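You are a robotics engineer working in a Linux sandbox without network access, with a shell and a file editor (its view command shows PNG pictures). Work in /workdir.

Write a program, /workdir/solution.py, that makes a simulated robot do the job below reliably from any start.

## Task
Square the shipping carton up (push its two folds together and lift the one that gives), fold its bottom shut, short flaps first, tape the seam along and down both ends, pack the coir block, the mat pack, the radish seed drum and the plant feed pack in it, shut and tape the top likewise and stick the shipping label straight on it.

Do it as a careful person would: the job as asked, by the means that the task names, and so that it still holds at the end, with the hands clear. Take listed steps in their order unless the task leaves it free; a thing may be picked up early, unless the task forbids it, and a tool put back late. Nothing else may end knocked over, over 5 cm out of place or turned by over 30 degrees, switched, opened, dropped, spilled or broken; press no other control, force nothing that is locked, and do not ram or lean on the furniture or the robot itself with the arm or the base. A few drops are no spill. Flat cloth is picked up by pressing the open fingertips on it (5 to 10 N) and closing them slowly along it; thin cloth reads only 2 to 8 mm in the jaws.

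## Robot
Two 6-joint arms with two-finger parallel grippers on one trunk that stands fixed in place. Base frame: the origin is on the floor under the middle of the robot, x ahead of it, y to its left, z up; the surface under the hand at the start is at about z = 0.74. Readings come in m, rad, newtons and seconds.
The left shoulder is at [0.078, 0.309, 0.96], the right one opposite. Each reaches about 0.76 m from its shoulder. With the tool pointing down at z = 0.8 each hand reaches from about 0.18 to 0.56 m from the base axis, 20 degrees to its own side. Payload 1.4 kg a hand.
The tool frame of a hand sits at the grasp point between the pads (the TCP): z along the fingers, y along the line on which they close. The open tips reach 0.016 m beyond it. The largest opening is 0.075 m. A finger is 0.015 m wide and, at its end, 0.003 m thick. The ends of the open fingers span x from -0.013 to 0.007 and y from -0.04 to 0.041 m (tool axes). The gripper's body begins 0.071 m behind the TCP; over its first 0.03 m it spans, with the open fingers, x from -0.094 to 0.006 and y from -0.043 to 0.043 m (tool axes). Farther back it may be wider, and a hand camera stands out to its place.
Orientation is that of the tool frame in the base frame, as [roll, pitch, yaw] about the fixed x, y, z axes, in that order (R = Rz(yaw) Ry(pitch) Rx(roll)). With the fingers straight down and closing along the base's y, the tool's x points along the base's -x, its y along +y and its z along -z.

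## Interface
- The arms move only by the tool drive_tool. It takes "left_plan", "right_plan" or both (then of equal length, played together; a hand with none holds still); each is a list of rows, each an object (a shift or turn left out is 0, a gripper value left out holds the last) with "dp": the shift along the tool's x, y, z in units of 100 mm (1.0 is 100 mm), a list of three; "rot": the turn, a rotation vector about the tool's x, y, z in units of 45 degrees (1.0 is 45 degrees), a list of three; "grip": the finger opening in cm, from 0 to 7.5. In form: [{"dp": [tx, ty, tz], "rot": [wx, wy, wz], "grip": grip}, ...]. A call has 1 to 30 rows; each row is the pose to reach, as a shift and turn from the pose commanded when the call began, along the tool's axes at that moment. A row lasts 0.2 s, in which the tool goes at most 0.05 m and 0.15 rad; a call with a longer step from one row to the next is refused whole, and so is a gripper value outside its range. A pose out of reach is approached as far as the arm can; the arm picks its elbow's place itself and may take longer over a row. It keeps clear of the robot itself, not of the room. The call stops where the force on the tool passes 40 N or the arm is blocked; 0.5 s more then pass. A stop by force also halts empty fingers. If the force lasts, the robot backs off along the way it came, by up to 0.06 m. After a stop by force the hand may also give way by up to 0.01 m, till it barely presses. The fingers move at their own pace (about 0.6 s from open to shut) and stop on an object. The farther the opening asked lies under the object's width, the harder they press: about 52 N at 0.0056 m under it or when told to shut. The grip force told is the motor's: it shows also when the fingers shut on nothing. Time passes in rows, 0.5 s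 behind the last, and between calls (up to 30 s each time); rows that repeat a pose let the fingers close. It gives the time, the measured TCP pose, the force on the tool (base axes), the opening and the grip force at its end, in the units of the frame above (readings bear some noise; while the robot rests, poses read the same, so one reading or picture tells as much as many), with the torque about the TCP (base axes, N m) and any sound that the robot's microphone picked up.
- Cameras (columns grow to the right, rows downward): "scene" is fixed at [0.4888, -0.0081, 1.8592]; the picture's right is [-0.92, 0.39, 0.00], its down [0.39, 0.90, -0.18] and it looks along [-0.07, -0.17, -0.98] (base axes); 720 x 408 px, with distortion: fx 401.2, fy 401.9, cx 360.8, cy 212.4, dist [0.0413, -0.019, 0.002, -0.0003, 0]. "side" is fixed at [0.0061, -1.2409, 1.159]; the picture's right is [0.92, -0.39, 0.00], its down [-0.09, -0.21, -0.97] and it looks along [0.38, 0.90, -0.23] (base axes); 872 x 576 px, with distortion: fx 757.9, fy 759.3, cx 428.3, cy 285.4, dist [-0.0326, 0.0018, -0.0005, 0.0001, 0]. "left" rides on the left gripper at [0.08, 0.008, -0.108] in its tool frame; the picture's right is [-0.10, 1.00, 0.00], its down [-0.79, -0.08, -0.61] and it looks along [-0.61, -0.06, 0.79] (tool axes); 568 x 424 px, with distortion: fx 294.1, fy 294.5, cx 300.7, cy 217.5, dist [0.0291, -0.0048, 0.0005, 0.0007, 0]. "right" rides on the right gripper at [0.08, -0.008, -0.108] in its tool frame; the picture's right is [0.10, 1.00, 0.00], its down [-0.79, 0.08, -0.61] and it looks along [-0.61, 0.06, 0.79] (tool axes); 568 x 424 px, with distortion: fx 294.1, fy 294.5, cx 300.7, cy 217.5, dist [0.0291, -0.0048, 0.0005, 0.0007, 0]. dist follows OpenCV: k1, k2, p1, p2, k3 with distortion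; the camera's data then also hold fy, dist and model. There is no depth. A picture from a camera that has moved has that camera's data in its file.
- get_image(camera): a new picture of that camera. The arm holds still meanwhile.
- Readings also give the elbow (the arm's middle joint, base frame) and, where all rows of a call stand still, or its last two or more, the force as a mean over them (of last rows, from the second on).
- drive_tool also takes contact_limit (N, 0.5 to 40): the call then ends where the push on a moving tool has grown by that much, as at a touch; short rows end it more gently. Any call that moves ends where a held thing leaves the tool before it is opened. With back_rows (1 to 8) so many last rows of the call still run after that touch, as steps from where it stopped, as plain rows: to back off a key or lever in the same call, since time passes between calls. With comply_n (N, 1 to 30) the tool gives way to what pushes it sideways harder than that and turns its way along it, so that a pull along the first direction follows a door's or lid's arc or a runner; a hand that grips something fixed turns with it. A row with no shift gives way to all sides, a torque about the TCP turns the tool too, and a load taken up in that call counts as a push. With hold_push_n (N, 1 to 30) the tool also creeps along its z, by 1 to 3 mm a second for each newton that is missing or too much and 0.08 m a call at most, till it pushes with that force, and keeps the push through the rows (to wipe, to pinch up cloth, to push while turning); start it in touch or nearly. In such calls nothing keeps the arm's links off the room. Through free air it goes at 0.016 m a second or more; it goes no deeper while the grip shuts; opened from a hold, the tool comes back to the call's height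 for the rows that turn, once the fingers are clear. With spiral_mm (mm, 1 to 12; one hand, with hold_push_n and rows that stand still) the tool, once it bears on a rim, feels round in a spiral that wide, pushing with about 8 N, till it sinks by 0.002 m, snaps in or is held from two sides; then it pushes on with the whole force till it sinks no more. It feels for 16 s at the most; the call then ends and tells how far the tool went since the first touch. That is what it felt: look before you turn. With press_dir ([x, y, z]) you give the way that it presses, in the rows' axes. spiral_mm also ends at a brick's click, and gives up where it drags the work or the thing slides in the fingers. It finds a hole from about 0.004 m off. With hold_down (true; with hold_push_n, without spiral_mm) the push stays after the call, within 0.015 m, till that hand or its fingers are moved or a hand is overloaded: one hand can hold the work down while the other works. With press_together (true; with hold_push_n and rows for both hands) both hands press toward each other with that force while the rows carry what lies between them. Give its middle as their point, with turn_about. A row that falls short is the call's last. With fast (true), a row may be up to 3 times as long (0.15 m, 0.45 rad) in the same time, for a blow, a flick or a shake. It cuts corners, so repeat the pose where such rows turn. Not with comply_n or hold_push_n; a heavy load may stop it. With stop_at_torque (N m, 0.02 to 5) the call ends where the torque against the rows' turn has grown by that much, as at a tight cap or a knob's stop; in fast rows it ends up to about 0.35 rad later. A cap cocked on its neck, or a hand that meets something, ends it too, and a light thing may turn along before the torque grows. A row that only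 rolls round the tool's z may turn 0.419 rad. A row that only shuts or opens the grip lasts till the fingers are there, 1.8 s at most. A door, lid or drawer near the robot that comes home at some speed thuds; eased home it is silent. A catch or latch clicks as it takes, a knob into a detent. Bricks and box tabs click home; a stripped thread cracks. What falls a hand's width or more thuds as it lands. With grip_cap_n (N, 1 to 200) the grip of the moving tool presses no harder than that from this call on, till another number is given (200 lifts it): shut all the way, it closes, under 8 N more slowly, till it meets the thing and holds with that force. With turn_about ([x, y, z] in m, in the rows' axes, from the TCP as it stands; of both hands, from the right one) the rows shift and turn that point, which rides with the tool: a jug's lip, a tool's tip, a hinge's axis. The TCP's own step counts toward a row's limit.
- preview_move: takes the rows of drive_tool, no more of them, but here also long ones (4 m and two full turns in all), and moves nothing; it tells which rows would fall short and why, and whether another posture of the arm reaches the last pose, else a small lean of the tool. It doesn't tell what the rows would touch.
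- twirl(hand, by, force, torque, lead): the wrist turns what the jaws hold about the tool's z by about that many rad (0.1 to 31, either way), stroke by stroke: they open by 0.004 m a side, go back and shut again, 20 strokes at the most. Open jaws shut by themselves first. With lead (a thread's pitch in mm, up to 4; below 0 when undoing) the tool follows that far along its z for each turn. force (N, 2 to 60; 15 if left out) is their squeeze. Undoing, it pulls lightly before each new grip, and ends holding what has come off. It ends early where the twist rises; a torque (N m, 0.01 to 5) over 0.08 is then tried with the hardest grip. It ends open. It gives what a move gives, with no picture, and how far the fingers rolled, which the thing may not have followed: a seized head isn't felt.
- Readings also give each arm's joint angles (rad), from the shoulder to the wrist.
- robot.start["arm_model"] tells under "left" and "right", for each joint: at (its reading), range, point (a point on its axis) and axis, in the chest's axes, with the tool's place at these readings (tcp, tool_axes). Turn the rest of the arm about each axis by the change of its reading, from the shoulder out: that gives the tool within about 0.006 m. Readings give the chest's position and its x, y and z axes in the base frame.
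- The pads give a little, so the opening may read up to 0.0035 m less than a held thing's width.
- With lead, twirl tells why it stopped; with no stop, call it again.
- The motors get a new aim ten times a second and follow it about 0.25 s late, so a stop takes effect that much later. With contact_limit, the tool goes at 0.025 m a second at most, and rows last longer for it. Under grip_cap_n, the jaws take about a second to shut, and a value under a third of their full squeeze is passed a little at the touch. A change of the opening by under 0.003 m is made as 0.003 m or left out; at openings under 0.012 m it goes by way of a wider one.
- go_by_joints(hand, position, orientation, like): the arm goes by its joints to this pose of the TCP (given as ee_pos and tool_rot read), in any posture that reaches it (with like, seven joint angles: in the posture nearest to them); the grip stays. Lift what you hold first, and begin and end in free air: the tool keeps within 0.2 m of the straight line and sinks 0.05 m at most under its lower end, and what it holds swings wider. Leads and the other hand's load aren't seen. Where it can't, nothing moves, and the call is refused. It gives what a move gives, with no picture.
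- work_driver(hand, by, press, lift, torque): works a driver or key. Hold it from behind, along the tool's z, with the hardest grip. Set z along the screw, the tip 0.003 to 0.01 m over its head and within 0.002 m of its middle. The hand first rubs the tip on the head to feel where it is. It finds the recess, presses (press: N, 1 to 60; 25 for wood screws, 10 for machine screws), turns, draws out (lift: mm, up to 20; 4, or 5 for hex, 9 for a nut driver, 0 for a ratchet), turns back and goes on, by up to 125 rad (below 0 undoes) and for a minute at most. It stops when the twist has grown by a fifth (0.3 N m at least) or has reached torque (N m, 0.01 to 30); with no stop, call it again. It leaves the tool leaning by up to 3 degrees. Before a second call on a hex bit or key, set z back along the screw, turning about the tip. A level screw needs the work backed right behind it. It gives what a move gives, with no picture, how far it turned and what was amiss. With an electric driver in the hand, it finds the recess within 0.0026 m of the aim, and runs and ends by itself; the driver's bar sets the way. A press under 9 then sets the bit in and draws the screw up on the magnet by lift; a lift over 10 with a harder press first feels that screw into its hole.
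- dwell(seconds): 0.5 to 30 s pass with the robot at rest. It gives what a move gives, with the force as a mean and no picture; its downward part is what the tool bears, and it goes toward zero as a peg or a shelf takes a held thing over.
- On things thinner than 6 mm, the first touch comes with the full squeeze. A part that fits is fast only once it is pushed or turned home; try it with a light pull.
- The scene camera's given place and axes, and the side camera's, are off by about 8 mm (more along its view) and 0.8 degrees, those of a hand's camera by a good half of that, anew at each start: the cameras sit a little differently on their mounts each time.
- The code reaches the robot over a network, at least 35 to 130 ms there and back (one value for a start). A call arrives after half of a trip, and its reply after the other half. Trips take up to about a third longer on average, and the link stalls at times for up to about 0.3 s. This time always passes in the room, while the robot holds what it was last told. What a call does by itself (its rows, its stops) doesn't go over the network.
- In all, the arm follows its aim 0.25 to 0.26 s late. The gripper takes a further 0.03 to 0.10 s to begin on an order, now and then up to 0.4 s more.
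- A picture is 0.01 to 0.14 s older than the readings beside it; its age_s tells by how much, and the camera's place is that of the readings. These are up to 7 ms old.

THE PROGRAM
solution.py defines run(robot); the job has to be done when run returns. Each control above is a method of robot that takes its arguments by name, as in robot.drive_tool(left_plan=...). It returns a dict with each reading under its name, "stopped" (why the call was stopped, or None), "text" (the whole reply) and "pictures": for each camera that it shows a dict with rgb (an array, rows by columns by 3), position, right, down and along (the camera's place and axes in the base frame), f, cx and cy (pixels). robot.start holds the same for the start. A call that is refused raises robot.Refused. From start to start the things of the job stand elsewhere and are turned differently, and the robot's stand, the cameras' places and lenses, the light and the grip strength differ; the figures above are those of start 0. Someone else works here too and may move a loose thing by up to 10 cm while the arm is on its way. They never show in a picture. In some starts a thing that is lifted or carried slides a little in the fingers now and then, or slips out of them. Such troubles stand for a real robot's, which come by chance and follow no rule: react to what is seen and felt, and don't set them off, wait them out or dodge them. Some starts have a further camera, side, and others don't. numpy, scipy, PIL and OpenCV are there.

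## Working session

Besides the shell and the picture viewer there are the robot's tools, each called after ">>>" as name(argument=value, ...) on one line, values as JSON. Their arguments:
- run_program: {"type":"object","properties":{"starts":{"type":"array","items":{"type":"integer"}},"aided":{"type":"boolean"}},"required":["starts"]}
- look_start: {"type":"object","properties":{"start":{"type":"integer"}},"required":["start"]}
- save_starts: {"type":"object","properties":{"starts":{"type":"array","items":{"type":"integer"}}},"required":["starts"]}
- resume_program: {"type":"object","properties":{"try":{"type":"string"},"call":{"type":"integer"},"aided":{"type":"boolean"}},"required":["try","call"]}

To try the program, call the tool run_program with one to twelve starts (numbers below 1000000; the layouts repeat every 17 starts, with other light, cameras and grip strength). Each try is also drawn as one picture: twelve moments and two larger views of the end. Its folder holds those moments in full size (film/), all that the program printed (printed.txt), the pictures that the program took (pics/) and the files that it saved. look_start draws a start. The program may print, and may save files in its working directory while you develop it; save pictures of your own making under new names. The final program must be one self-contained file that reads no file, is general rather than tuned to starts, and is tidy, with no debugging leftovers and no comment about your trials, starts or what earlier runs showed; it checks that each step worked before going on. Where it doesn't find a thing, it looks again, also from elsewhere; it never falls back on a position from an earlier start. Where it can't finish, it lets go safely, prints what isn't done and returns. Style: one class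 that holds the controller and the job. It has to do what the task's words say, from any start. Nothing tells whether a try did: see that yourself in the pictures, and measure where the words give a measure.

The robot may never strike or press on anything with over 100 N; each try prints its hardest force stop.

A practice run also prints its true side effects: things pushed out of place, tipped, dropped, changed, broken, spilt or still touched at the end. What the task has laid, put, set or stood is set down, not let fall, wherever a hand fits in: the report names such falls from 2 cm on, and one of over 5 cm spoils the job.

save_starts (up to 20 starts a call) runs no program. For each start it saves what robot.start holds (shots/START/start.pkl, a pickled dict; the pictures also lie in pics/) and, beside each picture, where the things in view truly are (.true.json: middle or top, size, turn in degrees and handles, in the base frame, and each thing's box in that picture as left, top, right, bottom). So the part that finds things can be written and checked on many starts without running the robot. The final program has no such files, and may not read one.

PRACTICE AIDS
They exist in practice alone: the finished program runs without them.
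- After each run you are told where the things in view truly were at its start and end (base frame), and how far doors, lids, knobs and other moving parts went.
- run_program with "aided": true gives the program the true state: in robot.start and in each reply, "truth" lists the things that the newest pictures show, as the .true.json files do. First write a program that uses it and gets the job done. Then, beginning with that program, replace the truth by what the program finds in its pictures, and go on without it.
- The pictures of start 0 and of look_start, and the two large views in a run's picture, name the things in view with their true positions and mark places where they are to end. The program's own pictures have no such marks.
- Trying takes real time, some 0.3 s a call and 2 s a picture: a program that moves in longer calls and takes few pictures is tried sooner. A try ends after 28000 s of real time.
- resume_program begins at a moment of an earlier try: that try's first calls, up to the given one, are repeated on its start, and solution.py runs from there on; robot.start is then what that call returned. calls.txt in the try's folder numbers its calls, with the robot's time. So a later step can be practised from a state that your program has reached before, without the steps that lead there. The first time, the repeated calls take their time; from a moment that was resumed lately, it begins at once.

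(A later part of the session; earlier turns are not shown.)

>>> resume_program(try="runs/021_start5", call=78, aided=true)

```text
start 5: the program ran to its end; ended at 186 s after 31 calls; force stops 0; side effects: order left is still touched; picture: runs/023_start5/film.png
truly, at the start (base frame, m): shipping carton middle [0.406, 0.003, 0.746], turned -92.0 degrees; coir block middle [0.597, 0.152, 0.76], turned 82.0 degrees; shipping carton inside top [0.361, 0.005, 0.822], turned -92.0 degrees; mat pack middle [0.628, 0.032, 0.758], turned -19.0 degrees; radish seed drum middle [0.606, -0.323, 0.766], turned 131.0 degrees; plant feed pack middle [0.614, -0.239, 0.765], turned -28.0 degrees; shipping label middle [0.417, 0.313, 0.819], turned -92.0 degrees; green tape gun middle [0.447, -0.461, 0.773], turned 2.0 degrees; shipping carton left bottom flap middle [0.322, 0.037, 0.752], turned to 0.0 degrees (shut 90.0, open 0.0); shipping carton front bottom flap middle [0.317, 0.007, 0.746], turned to 0.0 degrees (shut 90.0, open 0.0); shipping carton left wall middle [0.407, 0.033, 0.752], turned to 2.0 degrees (shut 90.0, open 0.0); label feeder middle [0.443, 0.312, 0.781], turned -92.0 degrees; shipping carton left top flap middle [0.492, 0.03, 0.752], turned to 0.0 degrees (shut 90.0, open 0.0); shipping carton back bottom flap middle [0.311, -0.143, 0.755], turned to 0.0 degrees (shut 90.0, open 0.0); shipping carton front top flap middle [0.494, 0.0, 0.746], turned to 0.0 degrees (shut 90.0, open 0.0); shipping carton back wall middle [0.4, -0.147, 0.755], turned to 178.0 degrees (shut 90.0, open 0.0)
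truly, at the end (base frame, m): shipping carton middle [0.338, 0.103, 0.746], turned -61.0 degrees; coir block middle [0.597, 0.152, 0.76], turned 82.0 degrees; shipping carton inside top [0.299, 0.081, 0.822], turned -61.0 degrees; mat pack middle [0.628, 0.032, 0.758], turned -19.0 degrees; radish seed drum middle [0.606, -0.323, 0.766], turned 131.0 degrees; plant feed pack middle [0.614, -0.239, 0.765], turned -28.0 degrees; shipping label middle [0.417, 0.313, 0.819], turned -92.0 degrees; shipping carton left wall middle [0.314, 0.145, 0.796], turned to 38.7 degrees (shut 90.0, open 0.0); shipping carton left top flap middle [0.389, 0.186, 0.796], turned to 0.1 degrees (shut 90.0, open 0.0); shipping carton back wall middle [0.394, 0.001, 0.843], turned to 141.3 degrees (shut 90.0, open 0.0); shipping carton front top flap middle [0.415, 0.146, 0.746], turned to 0.0 degrees (shut 90.0, open 0.0); shipping carton left bottom flap middle [0.24, 0.103, 0.796], turned to -0.0 degrees (shut 90.0, open 0.0); shipping carton back top flap middle [0.472, 0.044, 0.843], turned to 0.0 degrees (shut 90.0, open 0.0); shipping carton right top flap middle [0.492, 0.0, 0.793], turned to -0.1 degrees (shut 90.0, open 0.0); shipping carton right wall middle [0.417, -0.041, 0.793], turned to 38.7 degrees (shut 90.0, open 0.0); shipping carton front bottom flap middle [0.26, 0.06, 0.746], turned to 0.5 degrees (shut 90.0, open 0.0)
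truly, parts that move: shipping carton left bottom flap turns from 90 (shut) to 0 (open) degrees: 0 at the start, 0 to 0 on the way, -0 at the end; shipping carton front bottom flap turns from 90 (shut) to 0 (open) degrees: 0 at the start, 0 to 0.5 on the way, 0.5 at the end; shipping carton left wall turns from 90 (shut) to 0 (open) degrees: 2 at the start, 2 to 135 on the way, 38.7 at the end; shipping carton left top flap turns from 90 (shut) to 0 (open) degrees: 0 at the start, 0 to 0.1 on the way, 0.1 at the end; shipping carton back bottom flap turns from 90 (shut) to 0 (open) degrees: 0 at the start, 0 to 0 on the way, 0 at the end; shipping carton front top flap turns from 90 (shut) to 0 (open) degrees: 0 at the start, 0 to 0 on the way, 0 at the end; shipping carton back wall turns from 90 (shut) to 0 (open) degrees: 178 at the start, 45 to 178 on the way, 141.3 at the end; shipping carton back top flap turns from 90 (shut) to 0 (open) degrees: 0 at the start, 0 to 0 on the way, 0 at the end
```

```bash
cd /workdir && ./show | tail -n +8
```

```text
      box b:0,0,0,0 t:0,0,.,. w2 [0.405, 0.002, 0.746] y-92 t0
 83 135s R 395,-247,787 e0,5,3 r1 F6,-24,1 g0
      box b:0,0,0,0 t:0,0,.,. w12 [0.406, 0.002, 0.746] y-92 t0
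 84 140s L 406,119,753 e-2,1,-3 r0 F-1,1,5 g0 R 396,-117,899 e-1,6,-5 r1 F-8,-7,0 g0
      box b:0,0,0,0 t:0,0,.,. w86 [0.409, 0.004, 0.747] y-93 t1
 85 142s L 407,117,757 e-1,0,0 r1 F-1,2,-2 g0 R 390,-271,815 e-2,0,-3 r0 F0,1,3 g0
      box b:0,0,0,. t:0,0,0,. w30 [0.408, 0.004, 0.746] y-94 t0
 86 145s R 392,-214,879 e0,1,-1 r0 F8,0,0 g60
      box b:0,0,.,0 t:0,0,.,0 w30 [0.408, 0.004, 0.746] y-94 t0
 88 148s R 391,-224,808 e-3,0,-2 r1 F-8,-2,1 g60
      box b:0,0,.,0 t:0,0,.,0 w19 [0.408, 0.004, 0.746] y-94 t0
 89 152s L 406,120,752 e-2,1,-3 r1 F2,2,6 g0 R 399,-56,896 e1,8,-2 r1 F-6,-4,5 g60
      box b:0,0,.,0 t:0,0,.,0 w104 [0.406, 0.005, 0.747] y-93 t1
 91 155s L 412,239,921 e0,0,-4 r1 F1,-1,-4 g0
      box b:0,0,.,0 t:.,0,.,0 w103 [0.406, 0.005, 0.746] y-92 t0
 92 157s R 401,-29,884 e2,4,-3 r1 F-6,-5,2 g60
      box b:0,0,.,0 t:.,0,.,0 w116 [0.406, 0.006, 0.746] y-92 t0
 93 158s R 401,2,862 e1,5,-7 r1 F-6,-5,1 g60
      box b:.,0,0,0 t:.,0,0,0 w133 [0.406, 0.006, 0.746] y-92 t0
 94 160s R 401,19,859 e0,6,7 r2 F-7,-8,7 g60
      box b:.,0,0,0 t:.,0,0,0 w135 [0.404, 0.019, 0.746] y-94 t0
 95 161s R 405,36,858 e5,13,22 r5 F-8,-9,11 g60
      box b:0,0,0,0 t:.,0,.,0 w135 [0.408, 0.037, 0.746] y-96 t0
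 97 166s R 392,-146,935 e-2,1,-3 r1 F-1,2,-4 g60
      box b:0,0,.,0 t:.,0,.,0 w86 [0.405, 0.014, 0.746] y-96 t0
   carton [0.405, 0.01, 0.822] yaw -96.4 up [-0.002, 0.0, 1.0] moved [-0.001, 0.014, 0.0] fit 10 0.0007
== sq 99
   rate left #6068 cost 5.6 gap 0.008 room 0.07
   rate right #124 cost 0.2 gap 0.023 room 0.30
   pair cost 5.8 gap 0.216 0.008/0.07 0.023/0.30
 100 170s L 417,161,827 e-3,0,-2 r1 F8,0,-2 g59
      box b:0,0,.,. t:0,0,.,0 w86 [0.405, 0.014, 0.746] y-96 t0
 101 173s R 375,-140,818 e-6,0,-7 r2 F2,-2,4 g0
      box b:0,0,.,0 t:0,0,.,. w86 [0.405, 0.014, 0.746] y-96 t0
 102 175s L 415,130,828 e-2,-1,-1 r1 F8,6,-2 g59 R 383,-109,823 e-2,1,-2 r0 F-4,-9,4 g0
      box b:0,0,0,0 t:0,0,.,. w86 [0.405, 0.015, 0.746] y-96 t0
 104 179s L 393,113,923 e20,9,53 r33 F0,2,4 g59 R 455,-96,919 e-49,7,48 r11 F-9,2,0 g0
      box b:0,0,.,0 t:0,0,.,0 w53 [0.389, 0.054, 0.776] y-78 t17
 105 183s L 378,102,873 e4,-2,4 r1 F-2,1,5 g59 R 486,-87,871 e-18,17,-1 r5 F2,-2,2 g0
      box b:0,0,.,. t:0,0,0,0 w26 [0.343, 0.099, 0.766] y-61 t11
 107 186s L 356,128,869 e0,0,-1 r0 F-5,-2,3 g59 R 520,-126,875 e-1,2,4 r1 F-14,3,0 g0
      box b:0,.,0,. t:0,0,0,0 w38 [0.338, 0.103, 0.746] y-61 t0
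   carton [0.366, 0.052, 0.794] yaw -61.0 up [-0.001, 0.001, 1.0] moved [-0.074, 0.052, -0.074] fit 11 0.0008
== t1 109
real 76 cpu 1
```

View /workdir/v/a.png

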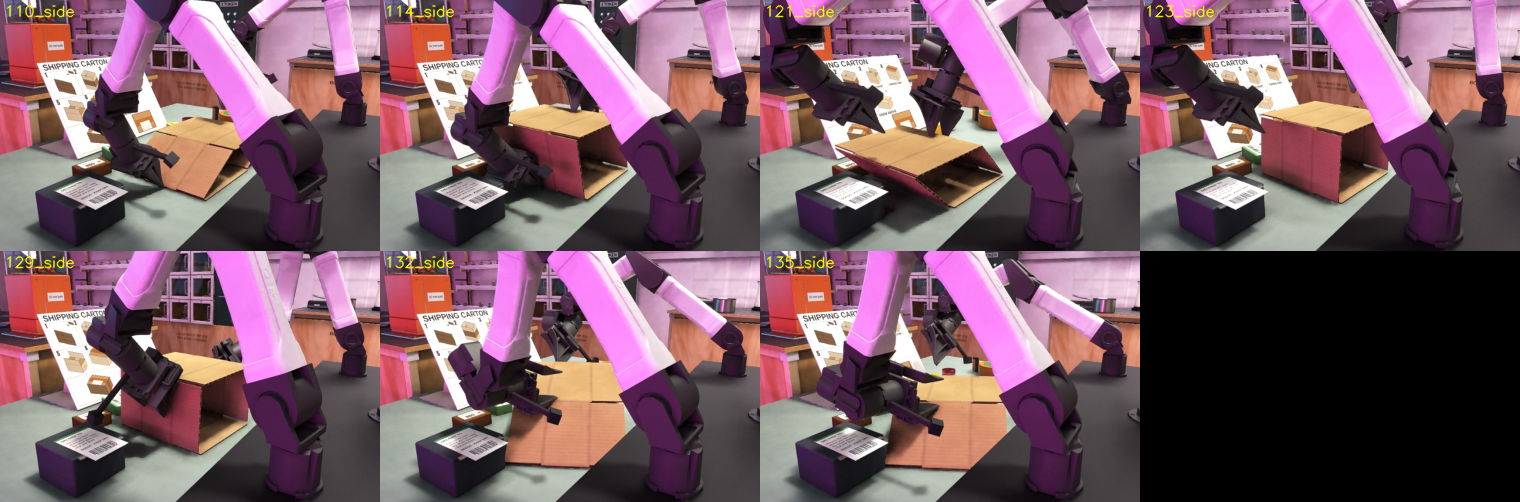

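```bash
cd /workdir && python3 - <<'E'
s=open('src/60_carton.py').read()
s=s.replace('''        for angle in (115, 130, 140, 148):
            self.move(0.05, right=astride(angle, -u - 5 * Z))
        self.pic('side')
''','''        self.move(0.05, hold=2, right=[astride(angle, -u - 5 * Z) for angle in (112, 124, 136)])
''').replace('''hold=2)
        self.pic('side')
        self.move(0.06, right=[astride(28''','''hold=2)
        self.move(0.06, right=[astride(28''').replace('''        self.pic('side')
        self.shift(''','''        self.shift(''')
s=s.replace('''        self.move(0.07, **{hand: [at(hand, k, 6) for k in range(1, len(stages))] for hand in SIDE})
        self.pic('side')
''','''        for k in range(1, len(stages)):
            self.move(0.07, **{hand: at(hand, k, 6) for hand in SIDE})
            self.pic('side', 'scene')
''')
open('src/60_carton.py','w').write(s)
s=open('dev.py').read()
s=s.replace("        finally:\n            l = s.reading; o = ''","        except Trouble: s.tell(paths); raise\n    def play(s, states, **o):\n        super().play(states, **o); s.tell(states)\n    def tell(s, paths):\n            l = s.reading; o = ''")
s=s.replace("        T = s.robot.now; f = lambda","        T = s.robot.T; f = lambda")
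open('dev.py','w').write(s)
E
./rs 023 sq; tail -2 runs/023_start5/calls.txt | cut -c1-100; ./mk 5 st.py j3.py
```

```text
/workdir/runs/023_start5 call 99
108 186.1 s get_image
109 186.2 s get_image
dry ok 5 10 22.8 real 1 cpu 1
```

>>> resume_program(try="runs/023_start5", call=99, aided=true)

```text
start 5: the program ran to its end; ended at 191 s after 25 calls; force stops 0; side effects: order left is still touched; picture: runs/024_start5/film.png
truly, at the start (base frame, m): shipping carton middle [0.406, 0.003, 0.746], turned -92.0 degrees; coir block middle [0.597, 0.152, 0.76], turned 82.0 degrees; shipping carton inside top [0.361, 0.005, 0.822], turned -92.0 degrees; mat pack middle [0.628, 0.032, 0.758], turned -19.0 degrees; radish seed drum middle [0.606, -0.323, 0.766], turned 131.0 degrees; plant feed pack middle [0.614, -0.239, 0.765], turned -28.0 degrees; shipping label middle [0.417, 0.313, 0.819], turned -92.0 degrees; green tape gun middle [0.447, -0.461, 0.773], turned 2.0 degrees; shipping carton left bottom flap middle [0.322, 0.037, 0.752], turned to 0.0 degrees (shut 90.0, open 0.0); shipping carton front bottom flap middle [0.317, 0.007, 0.746], turned to 0.0 degrees (shut 90.0, open 0.0); shipping carton left wall middle [0.407, 0.033, 0.752], turned to 2.0 degrees (shut 90.0, open 0.0); label feeder middle [0.443, 0.312, 0.781], turned -92.0 degrees; shipping carton left top flap middle [0.492, 0.03, 0.752], turned to 0.0 degrees (shut 90.0, open 0.0); shipping carton back bottom flap middle [0.311, -0.143, 0.755], turned to 0.0 degrees (shut 90.0, open 0.0); shipping carton front top flap middle [0.494, 0.0, 0.746], turned to 0.0 degrees (shut 90.0, open 0.0); shipping carton back wall middle [0.4, -0.147, 0.755], turned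 to 178.0 degrees (shut 90.0, open 0.0)
truly, at the end (base frame, m): shipping carton middle [0.356, 0.127, 0.746], turned -80.0 degrees; coir block middle [0.597, 0.152, 0.76], turned 82.0 degrees; shipping carton inside top [0.312, 0.119, 0.822], turned -80.0 degrees; mat pack middle [0.628, 0.032, 0.758], turned -19.0 degrees; radish seed drum middle [0.606, -0.323, 0.766], turned 131.0 degrees; plant feed pack middle [0.614, -0.239, 0.765], turned -28.0 degrees; shipping label middle [0.417, 0.313, 0.819], turned -92.0 degrees; shipping carton left wall middle [0.348, 0.172, 0.794], turned to 36.6 degrees (shut 90.0, open 0.0); shipping carton left top flap middle [0.431, 0.187, 0.794], turned to 0.3 degrees (shut 90.0, open 0.0); shipping carton left bottom flap middle [0.264, 0.156, 0.794], turned to -0.0 degrees (shut 90.0, open 0.0); shipping carton back wall middle [0.378, 0.008, 0.839], turned to 143.4 degrees (shut 90.0, open 0.0); shipping carton right top flap middle [0.47, -0.022, 0.791], turned to -0.0 degrees (shut 90.0, open 0.0); shipping carton back top flap middle [0.465, 0.024, 0.839], turned to 0.0 degrees (shut 90.0, open 0.0); shipping carton front top flap middle [0.443, 0.143, 0.746], turned to 0.0 degrees (shut 90.0, open 0.0); shipping carton back bottom flap middle [0.29, -0.008, 0.839], turned to 0.0 degrees (shut 90.0, open 0.0); shipping carton front bottom flap middle [0.269, 0.111, 0.746], turned to 0.3 degrees (shut 90.0, open 0.0)
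truly, parts that move: shipping carton left bottom flap turns from 90 (shut) to 0 (open) degrees: 0 at the start, 0 to 0 on the way, -0 at the end; shipping carton front bottom flap turns from 90 (shut) to 0 (open) degrees: 0 at the start, 0 to 0.3 on the way, 0.3 at the end; shipping carton left wall turns from 90 (shut) to 0 (open) degrees: 2 at the start, 2 to 135 on the way, 36.6 at the end; shipping carton left top flap turns from 90 (shut) to 0 (open) degrees: 0 at the start, 0 to 0.3 on the way, 0.3 at the end; shipping carton back bottom flap turns from 90 (shut) to 0 (open) degrees: 0 at the start, 0 to 0 on the way, 0 at the end; shipping carton front top flap turns from 90 (shut) to 0 (open) degrees: 0 at the start, 0 to 0 on the way, 0 at the end; shipping carton back wall turns from 90 (shut) to 0 (open) degrees: 178 at the start, 45 to 178 on the way, 143.4 at the end; shipping carton back top flap turns from 90 (shut) to 0 (open) degrees: 0 at the start, 0 to 0 on the way, 0 at the end
```

```bash
cd /workdir && ./show | tail -n +6
```

```text
 101 173s R 377,-140,819 e-4,0,-6 r1 F2,-2,4 g0
 102 175s L 415,130,828 e-2,-1,-1 r0 F7,6,-2 g59 R 383,-109,823 e-2,1,-2 r1 F-5,-8,4 g0
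      box b:0,0,0,0 t:0,0,0,0 w86 [0.406, 0.015, 0.746] y-96 t0
 104 176s L 413,117,872 e-3,-14,7 r4 F1,2,-4 g59 R 385,-101,867 e-3,9,6 r3 F-3,0,-5 g0
      box b:0,0,0,0 t:0,0,0,0 w56 [0.404, 0.041, 0.771] y-94 t14
      box b:0,0,0,0 t:0,0,0,0 w56 [0.403, 0.041, 0.771] y-94 t14
 107 178s L 410,114,905 e4,-16,9 r5 F-8,-1,0 g59 R 402,-100,893 e-13,14,0 r4 F-8,0,2 g0
      box b:0,0,0,0 t:0,0,0,0 w55 [0.401, 0.052, 0.774] y-96 t16
      box b:0,0,0,0 t:0,0,0,0 w55 [0.401, 0.052, 0.774] y-96 t15
 110 181s L 403,114,925 e7,-11,5 r4 F-8,-2,0 g59 R 430,-99,917 e-16,15,0 r5 F-9,1,-1 g0
      box b:0,0,0,0 t:0,0,0,0 w60 [0.4, 0.055, 0.77] y-87 t14
      box b:0,0,0,0 t:0,0,0,0 w67 [0.402, 0.055, 0.763] y-86 t9
 113 183s L 391,108,925 e7,-8,5 r4 F0,0,4 g59 R 457,-91,924 e-19,20,4 r6 F-8,3,0 g0
      box b:0,0,0,0 t:0,0,0,0 w71 [0.398, 0.058, 0.746] y-85 t0
 116 186s L 377,100,897 e3,-4,0 r2 F1,3,4 g59 R 483,-83,905 e-22,21,6 r6 F-14,2,-1 g0
      box b:0,0,0,0 t:0,0,0,0 w50 [0.368, 0.092, 0.746] y-78 t0
      box b:0,0,0,0 t:0,0,0,0 w50 [0.369, 0.093, 0.746] y-78 t0
 119 188s L 378,100,871 e5,-4,2 r1 F-1,2,4 g59 R 485,-82,878 e-19,21,7 r6 F2,0,3 g0
      box b:0,0,0,0 t:0,0,0,0 w36 [0.364, 0.117, 0.746] y-78 t0
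 122 191s L 357,128,870 e1,0,0 r1 F-5,-2,4 g59 R 520,-124,876 e-1,4,5 r2 F-15,4,1 g0
      box b:0,0,0,0 t:0,0,0,0 w36 [0.356, 0.127, 0.746] y-80 t0
   carton [0.367, 0.067, 0.792] yaw -79.6 up [-0.001, 0.001, 1.0] moved [-0.073, 0.067, -0.076] fit 11 0.0006
== t1 124
real 39 cpu 1
```

View /workdir/v/a.png

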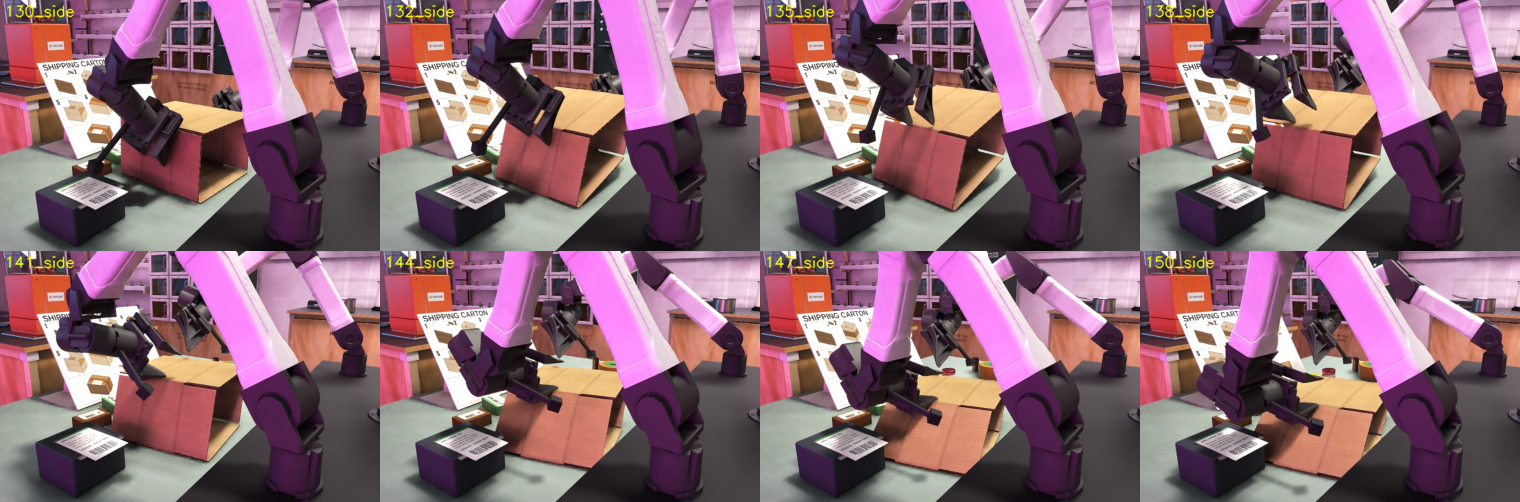

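```bash
cd /workdir && cat > j4.py <<'E'
def job(s):
    c=s.things['carton']; u=c.R[:,0]; yaw=heading(u); P=carton_plates(c)
    tip={h:c.p+c.R@(P[h].centre+.006*P[h].axes[:,2]) for h in SIDE}
    R={'left':leaning(yaw,62,yaw+180),'right':leaning(yaw+180,62,yaw+90)}
    for r in (yaw+180,yaw,yaw+90):
        R['left']=leaning(yaw,62,r); w=by_tip(tip['left'],R['left']); q,room=true_inverse(w.p,w.R,'left',s.arms['left'].error); log(r,q,room)
    def at(h,f=0,off=0,z=0): i=SIDE[h]*u; return by_tip(tip[h]-off*i+z*Z,R[h],0.,f*i)
    s.travel(**{h:at(h,0,.03) for h in SIDE})
    s.move(.04,**{h:[at(h),at(h,5)] for h in SIDE}); s.pic('side','left','right')
    for z in (.005,.01,.015,.02,.03,.04,.06): s.move(.04,**{h:at(h,5,0,z) for h in SIDE})
    s.pic('side','left','right')
E
./mk 5 st.py j4.py
```

```text
dry ok 5 10 13.2 real 0 cpu 1
```

>>> resume_program(try="runs/023_start5", call=99, aided=true)

```text
start 5: the program ran to its end; ended at 181 s after 16 calls; force stops 0; side effects: order right is still touched; order left is still touched; picture: runs/025_start5/film.png
truly, at the start (base frame, m): shipping carton middle [0.406, 0.003, 0.746], turned -92.0 degrees; coir block middle [0.597, 0.152, 0.76], turned 82.0 degrees; shipping carton inside top [0.361, 0.005, 0.822], turned -92.0 degrees; mat pack middle [0.628, 0.032, 0.758], turned -19.0 degrees; radish seed drum middle [0.606, -0.323, 0.766], turned 131.0 degrees; plant feed pack middle [0.614, -0.239, 0.765], turned -28.0 degrees; shipping label middle [0.417, 0.313, 0.819], turned -92.0 degrees; green tape gun middle [0.447, -0.461, 0.773], turned 2.0 degrees; shipping carton left bottom flap middle [0.322, 0.037, 0.752], turned to 0.0 degrees (shut 90.0, open 0.0); shipping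 carton front bottom flap middle [0.317, 0.007, 0.746], turned to 0.0 degrees (shut 90.0, open 0.0); shipping carton left wall middle [0.407, 0.033, 0.752], turned to 2.0 degrees (shut 90.0, open 0.0); label feeder middle [0.443, 0.312, 0.781], turned -92.0 degrees; shipping carton left top flap middle [0.492, 0.03, 0.752], turned to 0.0 degrees (shut 90.0, open 0.0); shipping carton back bottom flap middle [0.311, -0.143, 0.755], turned to 0.0 degrees (shut 90.0, open 0.0); shipping carton front top flap middle [0.494, 0.0, 0.746], turned to 0.0 degrees (shut 90.0, open 0.0); shipping carton back wall middle [0.4, -0.147, 0.755], turned to 178.0 degrees (shut 90.0, open 0.0)
truly, at the end (base frame, m): shipping carton middle [0.405, 0.02, 0.746], turned -97.0 degrees; coir block middle [0.597, 0.152, 0.76], turned 82.0 degrees; mat pack middle [0.628, 0.032, 0.758], turned -19.0 degrees; radish seed drum middle [0.606, -0.323, 0.766], turned 131.0 degrees; plant feed pack middle [0.614, -0.239, 0.765], turned -28.0 degrees; shipping label middle [0.417, 0.313, 0.819], turned -92.0 degrees; shipping carton right wall middle [0.392, -0.092, 0.822], turned to 85.8 degrees (shut 90.0, open 0.0); shipping carton left wall middle [0.417, 0.121, 0.823], turned to 85.8 degrees (shut 90.0, open 0.0); shipping carton right bottom flap middle [0.308, -0.082, 0.822], turned to -0.0 degrees (shut 90.0, open 0.0); shipping carton left bottom flap middle [0.333, 0.131, 0.823], turned to -0.0 degrees (shut 90.0, open 0.0); shipping carton right top flap middle [0.477, -0.101, 0.822], turned to -0.0 degrees (shut 90.0, open 0.0); shipping carton left top flap middle [0.501, 0.111, 0.823], turned to -0.0 degrees (shut 90.0, open 0.0); shipping carton back wall middle [0.404, 0.009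, 0.899], turned to 94.2 degrees (shut 90.0, open 0.0); shipping carton back bottom flap middle [0.316, 0.02, 0.899], turned to 0.0 degrees (shut 90.0, open 0.0); shipping carton back top flap middle [0.492, -0.001, 0.899], turned to 0.0 degrees (shut 90.0, open 0.0); shipping carton front bottom flap middle [0.317, 0.03, 0.746], turned to 0.2 degrees (shut 90.0, open 0.0)
truly, parts that move: shipping carton left bottom flap turns from 90 (shut) to 0 (open) degrees: 0 at the start, 0 to 0 on the way, -0 at the end; shipping carton front bottom flap turns from 90 (shut) to 0 (open) degrees: 0 at the start, 0 to 0.2 on the way, 0.2 at the end; shipping carton left wall turns from 90 (shut) to 0 (open) degrees: 2 at the start, 2 to 86.8 on the way, 85.8 at the end; shipping carton left top flap turns from 90 (shut) to 0 (open) degrees: 0 at the start, 0 to 0 on the way, -0 at the end; shipping carton back bottom flap turns from 90 (shut) to 0 (open) degrees: 0 at the start, 0 to 0 on the way, 0 at the end; shipping carton front top flap turns from 90 (shut) to 0 (open) degrees: 0 at the start, 0 to 0 on the way, 0 at the end; shipping carton back wall turns from 90 (shut) to 0 (open) degrees: 178 at the start, 93.2 to 178 on the way, 94.2 at the end; shipping carton right wall turns from 90 (shut) to 0 (open) degrees: 86.8 at the start, 85.8 to 86.8 on the way, 85.8 at the end
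```

```bash
cd /workdir && CAM='[et]' N=6 C=6 W=260 ./show
```

```text
83.618 [-0.006, 0.794, 1.909, 0.533, 0.472, 1.337] 0.437
-96.382 [0.105, 0.539, 1.969, 0.519, 0.461, -1.569] 0.426
-6.382 [0.055, 0.775, 1.731, 0.617, 0.463, -0.104] 0.428
 100 167s L 416,160,824 e-4,-1,-5 r1 F0,1,2 g0
      box b:0,0,0,0 t:0,0,0,0 w86 [0.405, 0.014, 0.746] y-96 t0
 101 170s R 383,-140,824 e-2,1,-3 r1 F2,-2,2 g0
 102 172s L 412,130,825 e-4,-2,-3 r1 F7,7,-2 g0 R 385,-111,822 e-4,1,-5 r1 F3,-7,-1 g0
      box b:0,0,0,0 t:0,0,0,0 w86 [0.405, 0.015, 0.746] y-96 t0
 106 173s L 413,130,832 e-3,-2,-2 r1 F4,4,-3 g0 R 386,-111,828 e-3,0,-4 r0 F4,-6,-5 g0
      box b:0,0,0,0 t:0,0,0,0 w86 [0.405, 0.016, 0.746] y-96 t0
 107 174s L 412,129,838 e-4,-3,-1 r1 F0,4,-4 g0 R 383,-111,831 e-6,1,-6 r1 F0,-4,-5 g0
      box b:0,0,0,0 t:0,0,0,0 w86 [0.405, 0.016, 0.746] y-97 t0
 108 176s L 413,129,844 e-3,-3,0 r1 F1,4,-4 g0 R 386,-111,838 e-3,0,-4 r2 F-2,-5,-6 g0
      box b:0,0,0,0 t:0,0,0,0 w85 [0.405, 0.016, 0.746] y-97 t0
 109 177s L 414,129,849 e-3,-3,1 r1 F0,5,-4 g0 R 386,-111,843 e-3,0,-4 r2 F-1,-4,-4 g0
      box b:0,0,0,0 t:0,0,0,0 w85 [0.405, 0.017, 0.746] y-97 t0
 110 178s L 413,129,857 e-3,-3,-1 r1 F0,5,-4 g0 R 386,-111,852 e-3,0,-5 r1 F-2,-4,-5 g0
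      box b:0,0,0,0 t:0,0,0,0 w85 [0.405, 0.018, 0.746] y-97 t0
 111 179s L 413,129,867 e-3,-3,-1 r1 F0,5,-4 g0 R 387,-111,862 e-2,1,-5 r1 F-1,-5,-5 g0
 112 180s L 414,129,888 e-2,-3,-1 r1 F1,4,-4 g0 R 386,-111,882 e-2,1,-5 r1 F-2,-3,-5 g0
      box b:0,0,0,0 t:0,0,0,0 w85 [0.405, 0.02, 0.746] y-97 t0
real 22 cpu 1
```

View /workdir/v/a.png

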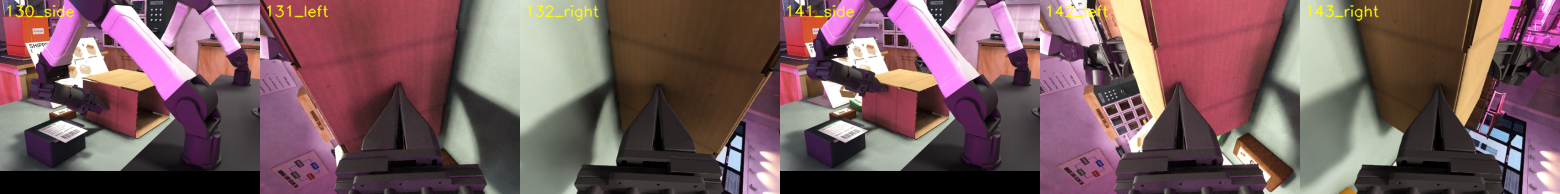

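```bash
cd /workdir && python3 - <<'E'
s=open('j4.py').read()
s=s[:s.index("    s.move(.04,**{h:[at(h),at(h,5)]")]+'''    s.move(.04,**{h:[at(h),at(h,12)] for h in SIDE})
    for z in (.01,.02,.04): s.move(.04,**{h:at(h,12,0,z) for h in SIDE})
    s.pic('side')
    for f in (10,8,6,4,2): s.move(.04,**{h:at(h,f,0,z) for h in SIDE})
'''
open('j4.py','w').write(s)
E
./mk 5 st.py j4.py
```

```text
dry ok 5 11 14.5 real 0 cpu 1
```

>>> resume_program(try="runs/023_start5", call=99, aided=true)

```text
start 5: the program ran to its end; ended at 182 s after 12 calls; force stops 0; side effects: order right is still touched; order left is still touched; picture: runs/026_start5/film.png
truly, at the start (base frame, m): shipping carton middle [0.406, 0.003, 0.746], turned -92.0 degrees; coir block middle [0.597, 0.152, 0.76], turned 82.0 degrees; shipping carton inside top [0.361, 0.005, 0.822], turned -92.0 degrees; mat pack middle [0.628, 0.032, 0.758], turned -19.0 degrees; radish seed drum middle [0.606, -0.323, 0.766], turned 131.0 degrees; plant feed pack middle [0.614, -0.239, 0.765], turned -28.0 degrees; shipping label middle [0.417, 0.313, 0.819], turned -92.0 degrees; green tape gun middle [0.447, -0.461, 0.773], turned 2.0 degrees; shipping carton left bottom flap middle [0.322, 0.037, 0.752], turned to 0.0 degrees (shut 90.0, open 0.0); shipping carton front bottom flap middle [0.317, 0.007, 0.746], turned to 0.0 degrees (shut 90.0, open 0.0); shipping carton left wall middle [0.407, 0.033, 0.752], turned to 2.0 degrees (shut 90.0, open 0.0); label feeder middle [0.443, 0.312, 0.781], turned -92.0 degrees; shipping carton left top flap middle [0.492, 0.03, 0.752], turned to 0.0 degrees (shut 90.0, open 0.0); shipping carton back bottom flap middle [0.311,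 -0.143, 0.755], turned to 0.0 degrees (shut 90.0, open 0.0); shipping carton front top flap middle [0.494, 0.0, 0.746], turned to 0.0 degrees (shut 90.0, open 0.0); shipping carton back wall middle [0.4, -0.147, 0.755], turned to 178.0 degrees (shut 90.0, open 0.0)
truly, at the end (base frame, m): shipping carton middle [0.407, 0.04, 0.769], turned -95.0 degrees; coir block middle [0.597, 0.152, 0.76], turned 82.0 degrees; mat pack middle [0.628, 0.032, 0.758], turned -19.0 degrees; radish seed drum middle [0.606, -0.323, 0.766], turned 131.0 degrees; plant feed pack middle [0.614, -0.239, 0.765], turned -28.0 degrees; shipping label middle [0.417, 0.313, 0.819], turned -92.0 degrees; shipping carton right wall middle [0.396, -0.086, 0.866], turned to 59.3 degrees (shut 90.0, open 0.0); shipping carton left wall middle [0.414, 0.121, 0.82], turned to 59.3 degrees (shut 90.0, open 0.0); shipping carton right bottom flap middle [0.311, -0.079, 0.866], turned to -0.0 degrees (shut 90.0, open 0.0); shipping carton right top flap middle [0.48, -0.094, 0.866], turned to -0.0 degrees (shut 90.0, open 0.0); shipping carton left bottom flap middle [0.33, 0.129, 0.82], turned to -0.0 degrees (shut 90.0, open 0.0); shipping carton back wall middle [0.403, -0.005, 0.916], turned to 120.7 degrees (shut 90.0, open 0.0); shipping carton left top flap middle [0.499, 0.113, 0.82], turned to -0.0 degrees (shut 90.0, open 0.0); shipping carton back bottom flap middle [0.315, 0.003, 0.916], turned to 0.0 degrees (shut 90.0, open 0.0); shipping carton back top flap middle [0.491, -0.013, 0.916], turned to 0.0 degrees (shut 90.0, open 0.0); shipping carton front bottom flap middle [0.319, 0.048, 0.769], turned to 0.2 degrees (shut 90.0, open 0.0)
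truly, parts that move: shipping carton left bottom flap turns from 90 (shut) to 0 (open) degrees: 0 at the start, 0 to 0 on the way, -0 at the end; shipping carton front bottom flap turns from 90 (shut) to 0 (open) degrees: 0 at the start, 0 to 0.2 on the way, 0.2 at the end; shipping carton left wall turns from 90 (shut) to 0 (open) degrees: 2 at the start, 2 to 86.8 on the way, 59.3 at the end; shipping carton left top flap turns from 90 (shut) to 0 (open) degrees: 0 at the start, 0 to 0 on the way, -0 at the end; shipping carton back bottom flap turns from 90 (shut) to 0 (open) degrees: 0 at the start, 0 to 0 on the way, 0 at the end; shipping carton front top flap turns from 90 (shut) to 0 (open) degrees: 0 at the start, 0 to 0 on the way, 0 at the end; shipping carton back wall turns from 90 (shut) to 0 (open) degrees: 178 at the start, 93.2 to 178 on the way, 120.7 at the end; shipping carton right wall turns from 90 (shut) to 0 (open) degrees: 86.8 at the start, 47.9 to 86.8 on the way, 59.3 at the end
```

```bash
cd /workdir && ./show | tail -n +7
```

```text
 102 172s L 404,107,837 e-12,-24,9 r5 F6,2,-3 g0 R 379,-94,826 e-10,17,-1 r3 F2,-3,-2 g0
      box b:0,0,0,0 t:0,0,0,0 w47 [0.405, 0.03, 0.775] y-97 t16
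 103 173s L 402,106,850 e-14,-26,12 r6 F0,1,-4 g0 R 380,-93,841 e-9,18,4 r3 F1,-1,-4 g0
      box b:0,0,0,0 t:0,0,0,0 w48 [0.404, 0.03, 0.781] y-96 t20
 104 174s L 403,106,861 e-13,-26,13 r6 F0,1,-4 g0 R 384,-92,853 e-5,19,6 r3 F0,-1,-6 g0
      box b:0,0,0,0 t:0,0,0,0 w48 [0.406, 0.031, 0.784] y-95 t22
 105 175s L 403,106,882 e-13,-26,14 r7 F0,0,-4 g0 R 384,-92,873 e-5,19,6 r3 F-1,1,-5 g0
      box b:0,0,0,0 t:0,0,0,0 w48 [0.406, 0.036, 0.786] y-95 t22
 107 177s L 404,108,883 e-12,-24,15 r7 F1,1,-3 g0 R 383,-93,873 e-6,18,6 r3 F0,2,-5 g0
      box b:0,0,0,0 t:0,0,0,0 w49 [0.405, 0.036, 0.785] y-96 t22
 108 178s L 405,109,885 e-11,-23,16 r6 F4,2,-3 g0 R 383,-94,873 e-6,17,6 r3 F-1,1,-5 g0
 109 179s L 407,113,883 e-9,-19,15 r6 F4,1,-4 g0 R 384,-98,873 e-5,14,6 r3 F0,1,-4 g0
      box b:0,0,0,0 t:0,0,0,0 w52 [0.406, 0.038, 0.779] y-96 t19
 110 180s L 408,117,881 e-8,-15,13 r5 F2,1,-3 g0 R 385,-101,871 e-4,10,4 r2 F1,1,-4 g0
      box b:0,0,0,0 t:0,0,0,0 w55 [0.407, 0.041, 0.773] y-95 t15
 111 182s L 409,121,878 e-7,-11,10 r4 F1,0,-3 g0 R 387,-104,869 e-2,8,2 r1 F0,1,-4 g0
      box b:0,0,0,0 t:0,0,0,0 w59 [0.407, 0.04, 0.769] y-95 t13
real 19 cpu 0
```

```bash
cd /workdir && cat > j4.py <<'E'
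def job(s):
    c=s.things['carton']; u=c.R[:,0]; yaw=heading(u); R=leaning(0,0,0); p=c.p+.1*u+.01*Z
    def F(w):
        s.move(.03,right=w); s.reading=r=s.robot.dwell(seconds=1); log('      F',r['right_ft_force'])
    s.travel(right=by_tip(p+.04*Z,R,0.))
    F(by_tip(p+.04*Z-.04*u,R)); F(by_tip(p+.04*Z,R))
    for g in (0.,.05):
        s.move(.04,right=[by_tip(p,R,g),by_tip(p,R,g,-15*Z)])
        F(by_tip(p-.05*u,R,g,-15*Z)); F(by_tip(p+.02*u,R,g,-15*Z))
        s.move(.04,right=[by_tip(p+.02*u,R),by_tip(p+.02*Z,R)])
    s.travel(left=by_tip(c.p-.12*u+.04*Z,R,0.)); s.move(.04,left=[by_tip(c.p-.12*u+.008*Z,R),by_tip(c.p-.12*u+.008*Z,R,0.,-25*Z)])
    s.move(.04,right=[by_tip(p,R,0.),by_tip(p,R,0.,-15*Z)])
    F(by_tip(p-.05*u,R,0.,-15*Z)); F(by_tip(p+.02*u,R,0.,-15*Z))
E
./rs 021 cal; ./mk 5 st.py j4.py
```

```text
/workdir/runs/021_start5 call 78
dry ok 5 16 41.4 real 0 cpu 1
```

>>> resume_program(try="runs/021_start5", call=78, aided=true)

```text
start 5: the program ran to its end; ended at 176 s after 24 calls; force stops 0; side effects: order back is still touched; order left is still touched; picture: runs/027_start5/film.png
truly, at the start (base frame, m): shipping carton middle [0.406, 0.003, 0.746], turned -92.0 degrees; coir block middle [0.597, 0.152, 0.76], turned 82.0 degrees; shipping carton inside top [0.361, 0.005, 0.822], turned -92.0 degrees; mat pack middle [0.628, 0.032, 0.758], turned -19.0 degrees; radish seed drum middle [0.606, -0.323, 0.766], turned 131.0 degrees; plant feed pack middle [0.614, -0.239, 0.765], turned -28.0 degrees; shipping label middle [0.417, 0.313, 0.819], turned -92.0 degrees; green tape gun middle [0.447, -0.461, 0.773], turned 2.0 degrees; shipping carton left bottom flap middle [0.322, 0.037, 0.752], turned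 to 0.0 degrees (shut 90.0, open 0.0); shipping carton front bottom flap middle [0.317, 0.007, 0.746], turned to 0.0 degrees (shut 90.0, open 0.0); shipping carton left wall middle [0.407, 0.033, 0.752], turned to 2.0 degrees (shut 90.0, open 0.0); label feeder middle [0.443, 0.312, 0.781], turned -92.0 degrees; shipping carton left top flap middle [0.492, 0.03, 0.752], turned to 0.0 degrees (shut 90.0, open 0.0); shipping carton back bottom flap middle [0.311, -0.143, 0.755], turned to 0.0 degrees (shut 90.0, open 0.0); shipping carton front top flap middle [0.494, 0.0, 0.746], turned to 0.0 degrees (shut 90.0, open 0.0); shipping carton back wall middle [0.4, -0.147, 0.755], turned to 178.0 degrees (shut 90.0, open 0.0)
truly, at the end (base frame, m): shipping carton middle [0.406, -0.001, 0.746], turned -92.0 degrees; coir block middle [0.597, 0.152, 0.76], turned 82.0 degrees; shipping carton inside top [0.361, 0.0, 0.822], turned -92.0 degrees; mat pack middle [0.628, 0.032, 0.758], turned -19.0 degrees; radish seed drum middle [0.606, -0.323, 0.766], turned 131.0 degrees; plant feed pack middle [0.614, -0.239, 0.765], turned -28.0 degrees; shipping label middle [0.417, 0.313, 0.819], turned -92.0 degrees; shipping carton back wall middle [0.401, -0.151, 0.755], turned to 178.0 degrees (shut 90.0, open 0.0); shipping carton left wall middle [0.407, 0.029, 0.752], turned to 2.0 degrees (shut 90.0, open 0.0); shipping carton left bottom flap middle [0.322, 0.032, 0.752], turned to 0.0 degrees (shut 90.0, open 0.0); shipping carton right bottom flap middle [0.315, -0.178, 0.748], turned to 0.0 degrees (shut 90.0, open 0.0); shipping carton back bottom flap middle [0.312, -0.148, 0.755], turned to 0.0 degrees (shut 90.0, open 0.0); shipping carton left top flap middle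 [0.492, 0.026, 0.752], turned to 0.0 degrees (shut 90.0, open 0.0); shipping carton back top flap middle [0.49, -0.154, 0.755], turned to 0.0 degrees (shut 90.0, open 0.0); shipping carton front bottom flap middle [0.317, 0.002, 0.746], turned to 0.0 degrees (shut 90.0, open 0.0); shipping carton front top flap middle [0.495, -0.004, 0.746], turned to 0.0 degrees (shut 90.0, open 0.0)
truly, parts that move: shipping carton left bottom flap turns from 90 (shut) to 0 (open) degrees: 0 at the start, 0 to 0 on the way, 0 at the end; shipping carton front bottom flap turns from 90 (shut) to 0 (open) degrees: 0 at the start, 0 to 0 on the way, 0 at the end; shipping carton left wall turns from 90 (shut) to 0 (open) degrees: 2 at the start, 2 to 2 on the way, 2 at the end; shipping carton left top flap turns from 90 (shut) to 0 (open) degrees: 0 at the start, 0 to 0 on the way, 0 at the end; shipping carton back bottom flap turns from 90 (shut) to 0 (open) degrees: 0 at the start, 0 to 0 on the way, 0 at the end; shipping carton front top flap turns from 90 (shut) to 0 (open) degrees: 0 at the start, 0 to 0 on the way, 0 at the end; shipping carton back wall turns from 90 (shut) to 0 (open) degrees: 178 at the start, 178 to 178 on the way, 178 at the end; shipping carton right wall turns from 90 (shut) to 0 (open) degrees: 2 at the start, 2 to 2 on the way, 2 at the end
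```

```bash
cd /workdir && ./show 2>/dev/null
```

```text
 79 124s R 391,-171,810 e-7,1,-1 r1 F-8,-3,1 g0
      box b:0,0,0,0 t:0,0,0,0 w2 [0.406, 0.003, 0.746] y-92 t0
 80 126s R 395,-131,810 e-4,1,-1 r1 F-9,-5,0 g0
      F [-7.1, -3.9, 0.4]
 82 130s R 397,-172,808 e-1,0,-3 r0 F7,3,-2 g0
      F [8.5, 2.6, -1.1]
 84 134s R 395,-173,768 e-2,-1,-3 r1 F0,0,19 g0
      box b:0,0,0,0 t:0,0,0,0 w2 [0.406, 0.003, 0.749] y-92 t2
 85 136s R 394,-166,768 e-5,-44,-3 r10 F-6,-11,17 g0
      F [-4.4, -10.7, 16.3]
 87 141s R 396,-175,768 e-1,17,-3 r3 F4,6,13 g0
      F [5.0, 6.9, 12.2]
 89 145s R 394,-171,787 e-4,0,-4 r1 F0,-1,-4 g0
      box b:0,0,0,0 t:0,0,0,0 w2 [0.406, -0.001, 0.746] y-92 t0
 90 147s R 395,-170,769 e-3,2,-2 r1 F6,0,21 g50
      box b:0,0,0,0 t:0,0,0,0 w2 [0.406, -0.001, 0.749] y-92 t2
 91 149s R 395,-161,773 e-5,-40,2 r8 F-5,-12,20 g49
      box b:0,0,0,0 t:0,0,0,0 w2 [0.406, 0.002, 0.749] y-92 t2
      F [-4.8, -11.5, 19.3]
 93 154s R 396,-172,769 e-1,20,-2 r3 F4,8,12 g50
      box b:0,0,0,0 t:0,0,0,0 w2 [0.406, 0.003, 0.749] y-92 t2
      F [4.1, 7.6, 12.7]
 95 158s R 395,-172,790 e-3,0,-1 r1 F-1,-2,-4 g50
      box b:0,0,0,0 t:0,0,0,0 w2 [0.406, -0.001, 0.746] y-92 t0
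 96 162s L 409,42,801 e4,-6,0 r2 F-7,6,2 g0
 97 165s L 395,50,758 e-10,2,-11 r2 F2,-1,26 g0
 98 167s R 394,-172,771 e-4,0,0 r1 F-1,-2,21 g0
 99 169s R 394,-166,771 e-6,-44,0 r9 F-5,-10,18 g0
      F [-5.4, -10.0, 18.8]
 101 174s R 396,-176,770 e-2,16,-1 r3 F4,7,13 g0
      F [4.3, 6.0, 13.1]
real 53 cpu 0
```

```bash
cd /workdir && cat > j4.py <<'E'
def job(s):
    c=s.things['carton']; u=c.R[:,0]; yaw=heading(u); R=leaning(-60,30,0); p=c.p+.06*u+.01*Z
    s.travel(left=by_tip(c.p-.16*u+.04*Z,R,0.)); s.move(.04,left=[by_tip(c.p-.16*u+.008*Z,R),by_tip(c.p-.16*u+.008*Z,R,0.,-20*Z)])
    for way,tilt in ((0,0),(90,28),(0,28),(90,12)):
        R=leaning(way,tilt,0); log('----',way,tilt)
        s.travel(right=by_tip(p+.04*Z,R,0.))
        s.move(.04,right=[by_tip(p,R),by_tip(p,R,0.,-8*Z)])
        for d in (.04,.08): s.move(.04,right=by_tip(p+d*u,R,0.,-8*Z))
        s.move(.04,right=[by_tip(p+.08*u+.03*Z,R)])
E
./mk 5 st.py j4.py
```

```text
dry ok 5 22 49.4 real 0 cpu 1
```

>>> resume_program(try="runs/021_start5", call=78, aided=true)

```text
start 5: the program ran to its end; ended at 172 s after 22 calls; force stops 0; side effects: order left is still touched; picture: runs/028_start5/film.png
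truly, at the start (base frame, m): shipping carton middle [0.406, 0.003, 0.746], turned -92.0 degrees; coir block middle [0.597, 0.152, 0.76], turned 82.0 degrees; shipping carton inside top [0.361, 0.005, 0.822], turned -92.0 degrees; mat pack middle [0.628, 0.032, 0.758], turned -19.0 degrees; radish seed drum middle [0.606, -0.323, 0.766], turned 131.0 degrees; plant feed pack middle [0.614, -0.239, 0.765], turned -28.0 degrees; shipping label middle [0.417, 0.313, 0.819], turned -92.0 degrees; green tape gun middle [0.447, -0.461, 0.773], turned 2.0 degrees; shipping carton left bottom flap middle [0.322, 0.037, 0.752], turned to 0.0 degrees (shut 90.0, open 0.0); shipping carton front bottom flap middle [0.317, 0.007, 0.746], turned to 0.0 degrees (shut 90.0, open 0.0); shipping carton left wall middle [0.407, 0.033, 0.752], turned to 2.0 degrees (shut 90.0, open 0.0); label feeder middle [0.443, 0.312, 0.781], turned -92.0 degrees; shipping carton left top flap middle [0.492, 0.03, 0.752], turned to 0.0 degrees (shut 90.0, open 0.0); shipping carton back bottom flap middle [0.311, -0.143, 0.755], turned to 0.0 degrees (shut 90.0, open 0.0); shipping carton front top flap middle [0.494, 0.0, 0.746], turned to 0.0 degrees (shut 90.0, open 0.0); shipping carton back wall middle [0.4, -0.147, 0.755], turned to 178.0 degrees (shut 90.0, open 0.0)
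truly, at the end (base frame, m): shipping carton middle [0.405, 0.003, 0.746], turned -92.0 degrees; coir block middle [0.597, 0.152, 0.76], turned 82.0 degrees; shipping carton inside top [0.36, 0.004, 0.822], turned -92.0 degrees; mat pack middle [0.628, 0.032, 0.758], turned -19.0 degrees; radish seed drum middle [0.606, -0.323, 0.766], turned 131.0 degrees; plant feed pack middle [0.614, -0.239, 0.765], turned -28.0 degrees; shipping label middle [0.417, 0.313, 0.819], turned -92.0 degrees; shipping carton left wall middle [0.406, 0.033, 0.752], turned to 2.1 degrees (shut 90.0, open 0.0); shipping carton back wall middle [0.4, -0.147, 0.755], turned to 178.0 degrees (shut 90.0, open 0.0); shipping carton left bottom flap middle [0.321, 0.035, 0.752], turned to 0.0 degrees (shut 90.0, open 0.0); shipping carton right bottom flap middle [0.314, -0.175, 0.748], turned to -0.0 degrees (shut 90.0, open 0.0); shipping carton back bottom flap middle [0.311, -0.145, 0.755], turned to 0.0 degrees (shut 90.0, open 0.0); shipping carton left top flap middle [0.491, 0.03, 0.752], turned to 0.0 degrees (shut 90.0, open 0.0); shipping carton back top flap middle [0.489, -0.15, 0.755], turned to 0.0 degrees (shut 90.0, open 0.0); shipping carton front bottom flap middle [0.316, 0.005, 0.746], turned to 0.0 degrees (shut 90.0, open 0.0); shipping carton front top flap middle [0.494, 0.0, 0.746], turned to 0.0 degrees (shut 90.0, open 0.0)
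truly, parts that move: shipping carton left bottom flap turns from 90 (shut) to 0 (open) degrees: 0 at the start, 0 to 0 on the way, 0 at the end; shipping carton front bottom flap turns from 90 (shut) to 0 (open) degrees: 0 at the start, 0 to 0 on the way, 0 at the end; shipping carton left wall turns from 90 (shut) to 0 (open) degrees: 2 at the start, 2 to 2.1 on the way, 2.1 at the end; shipping carton left top flap turns from 90 (shut) to 0 (open) degrees: 0 at the start, 0 to 0 on the way, 0 at the end; shipping carton back bottom flap turns from 90 (shut) to 0 (open) degrees: 0 at the start, 0 to 0 on the way, 0 at the end; shipping carton front top flap turns from 90 (shut) to 0 (open) degrees: 0 at the start, 0 to 0 on the way, 0 at the end; shipping carton back wall turns from 90 (shut) to 0 (open) degrees: 178 at the start, 178 to 178 on the way, 178 at the end; shipping carton back top flap turns from 90 (shut) to 0 (open) degrees: 0 at the start, 0 to 0 on the way, 0 at the end
```

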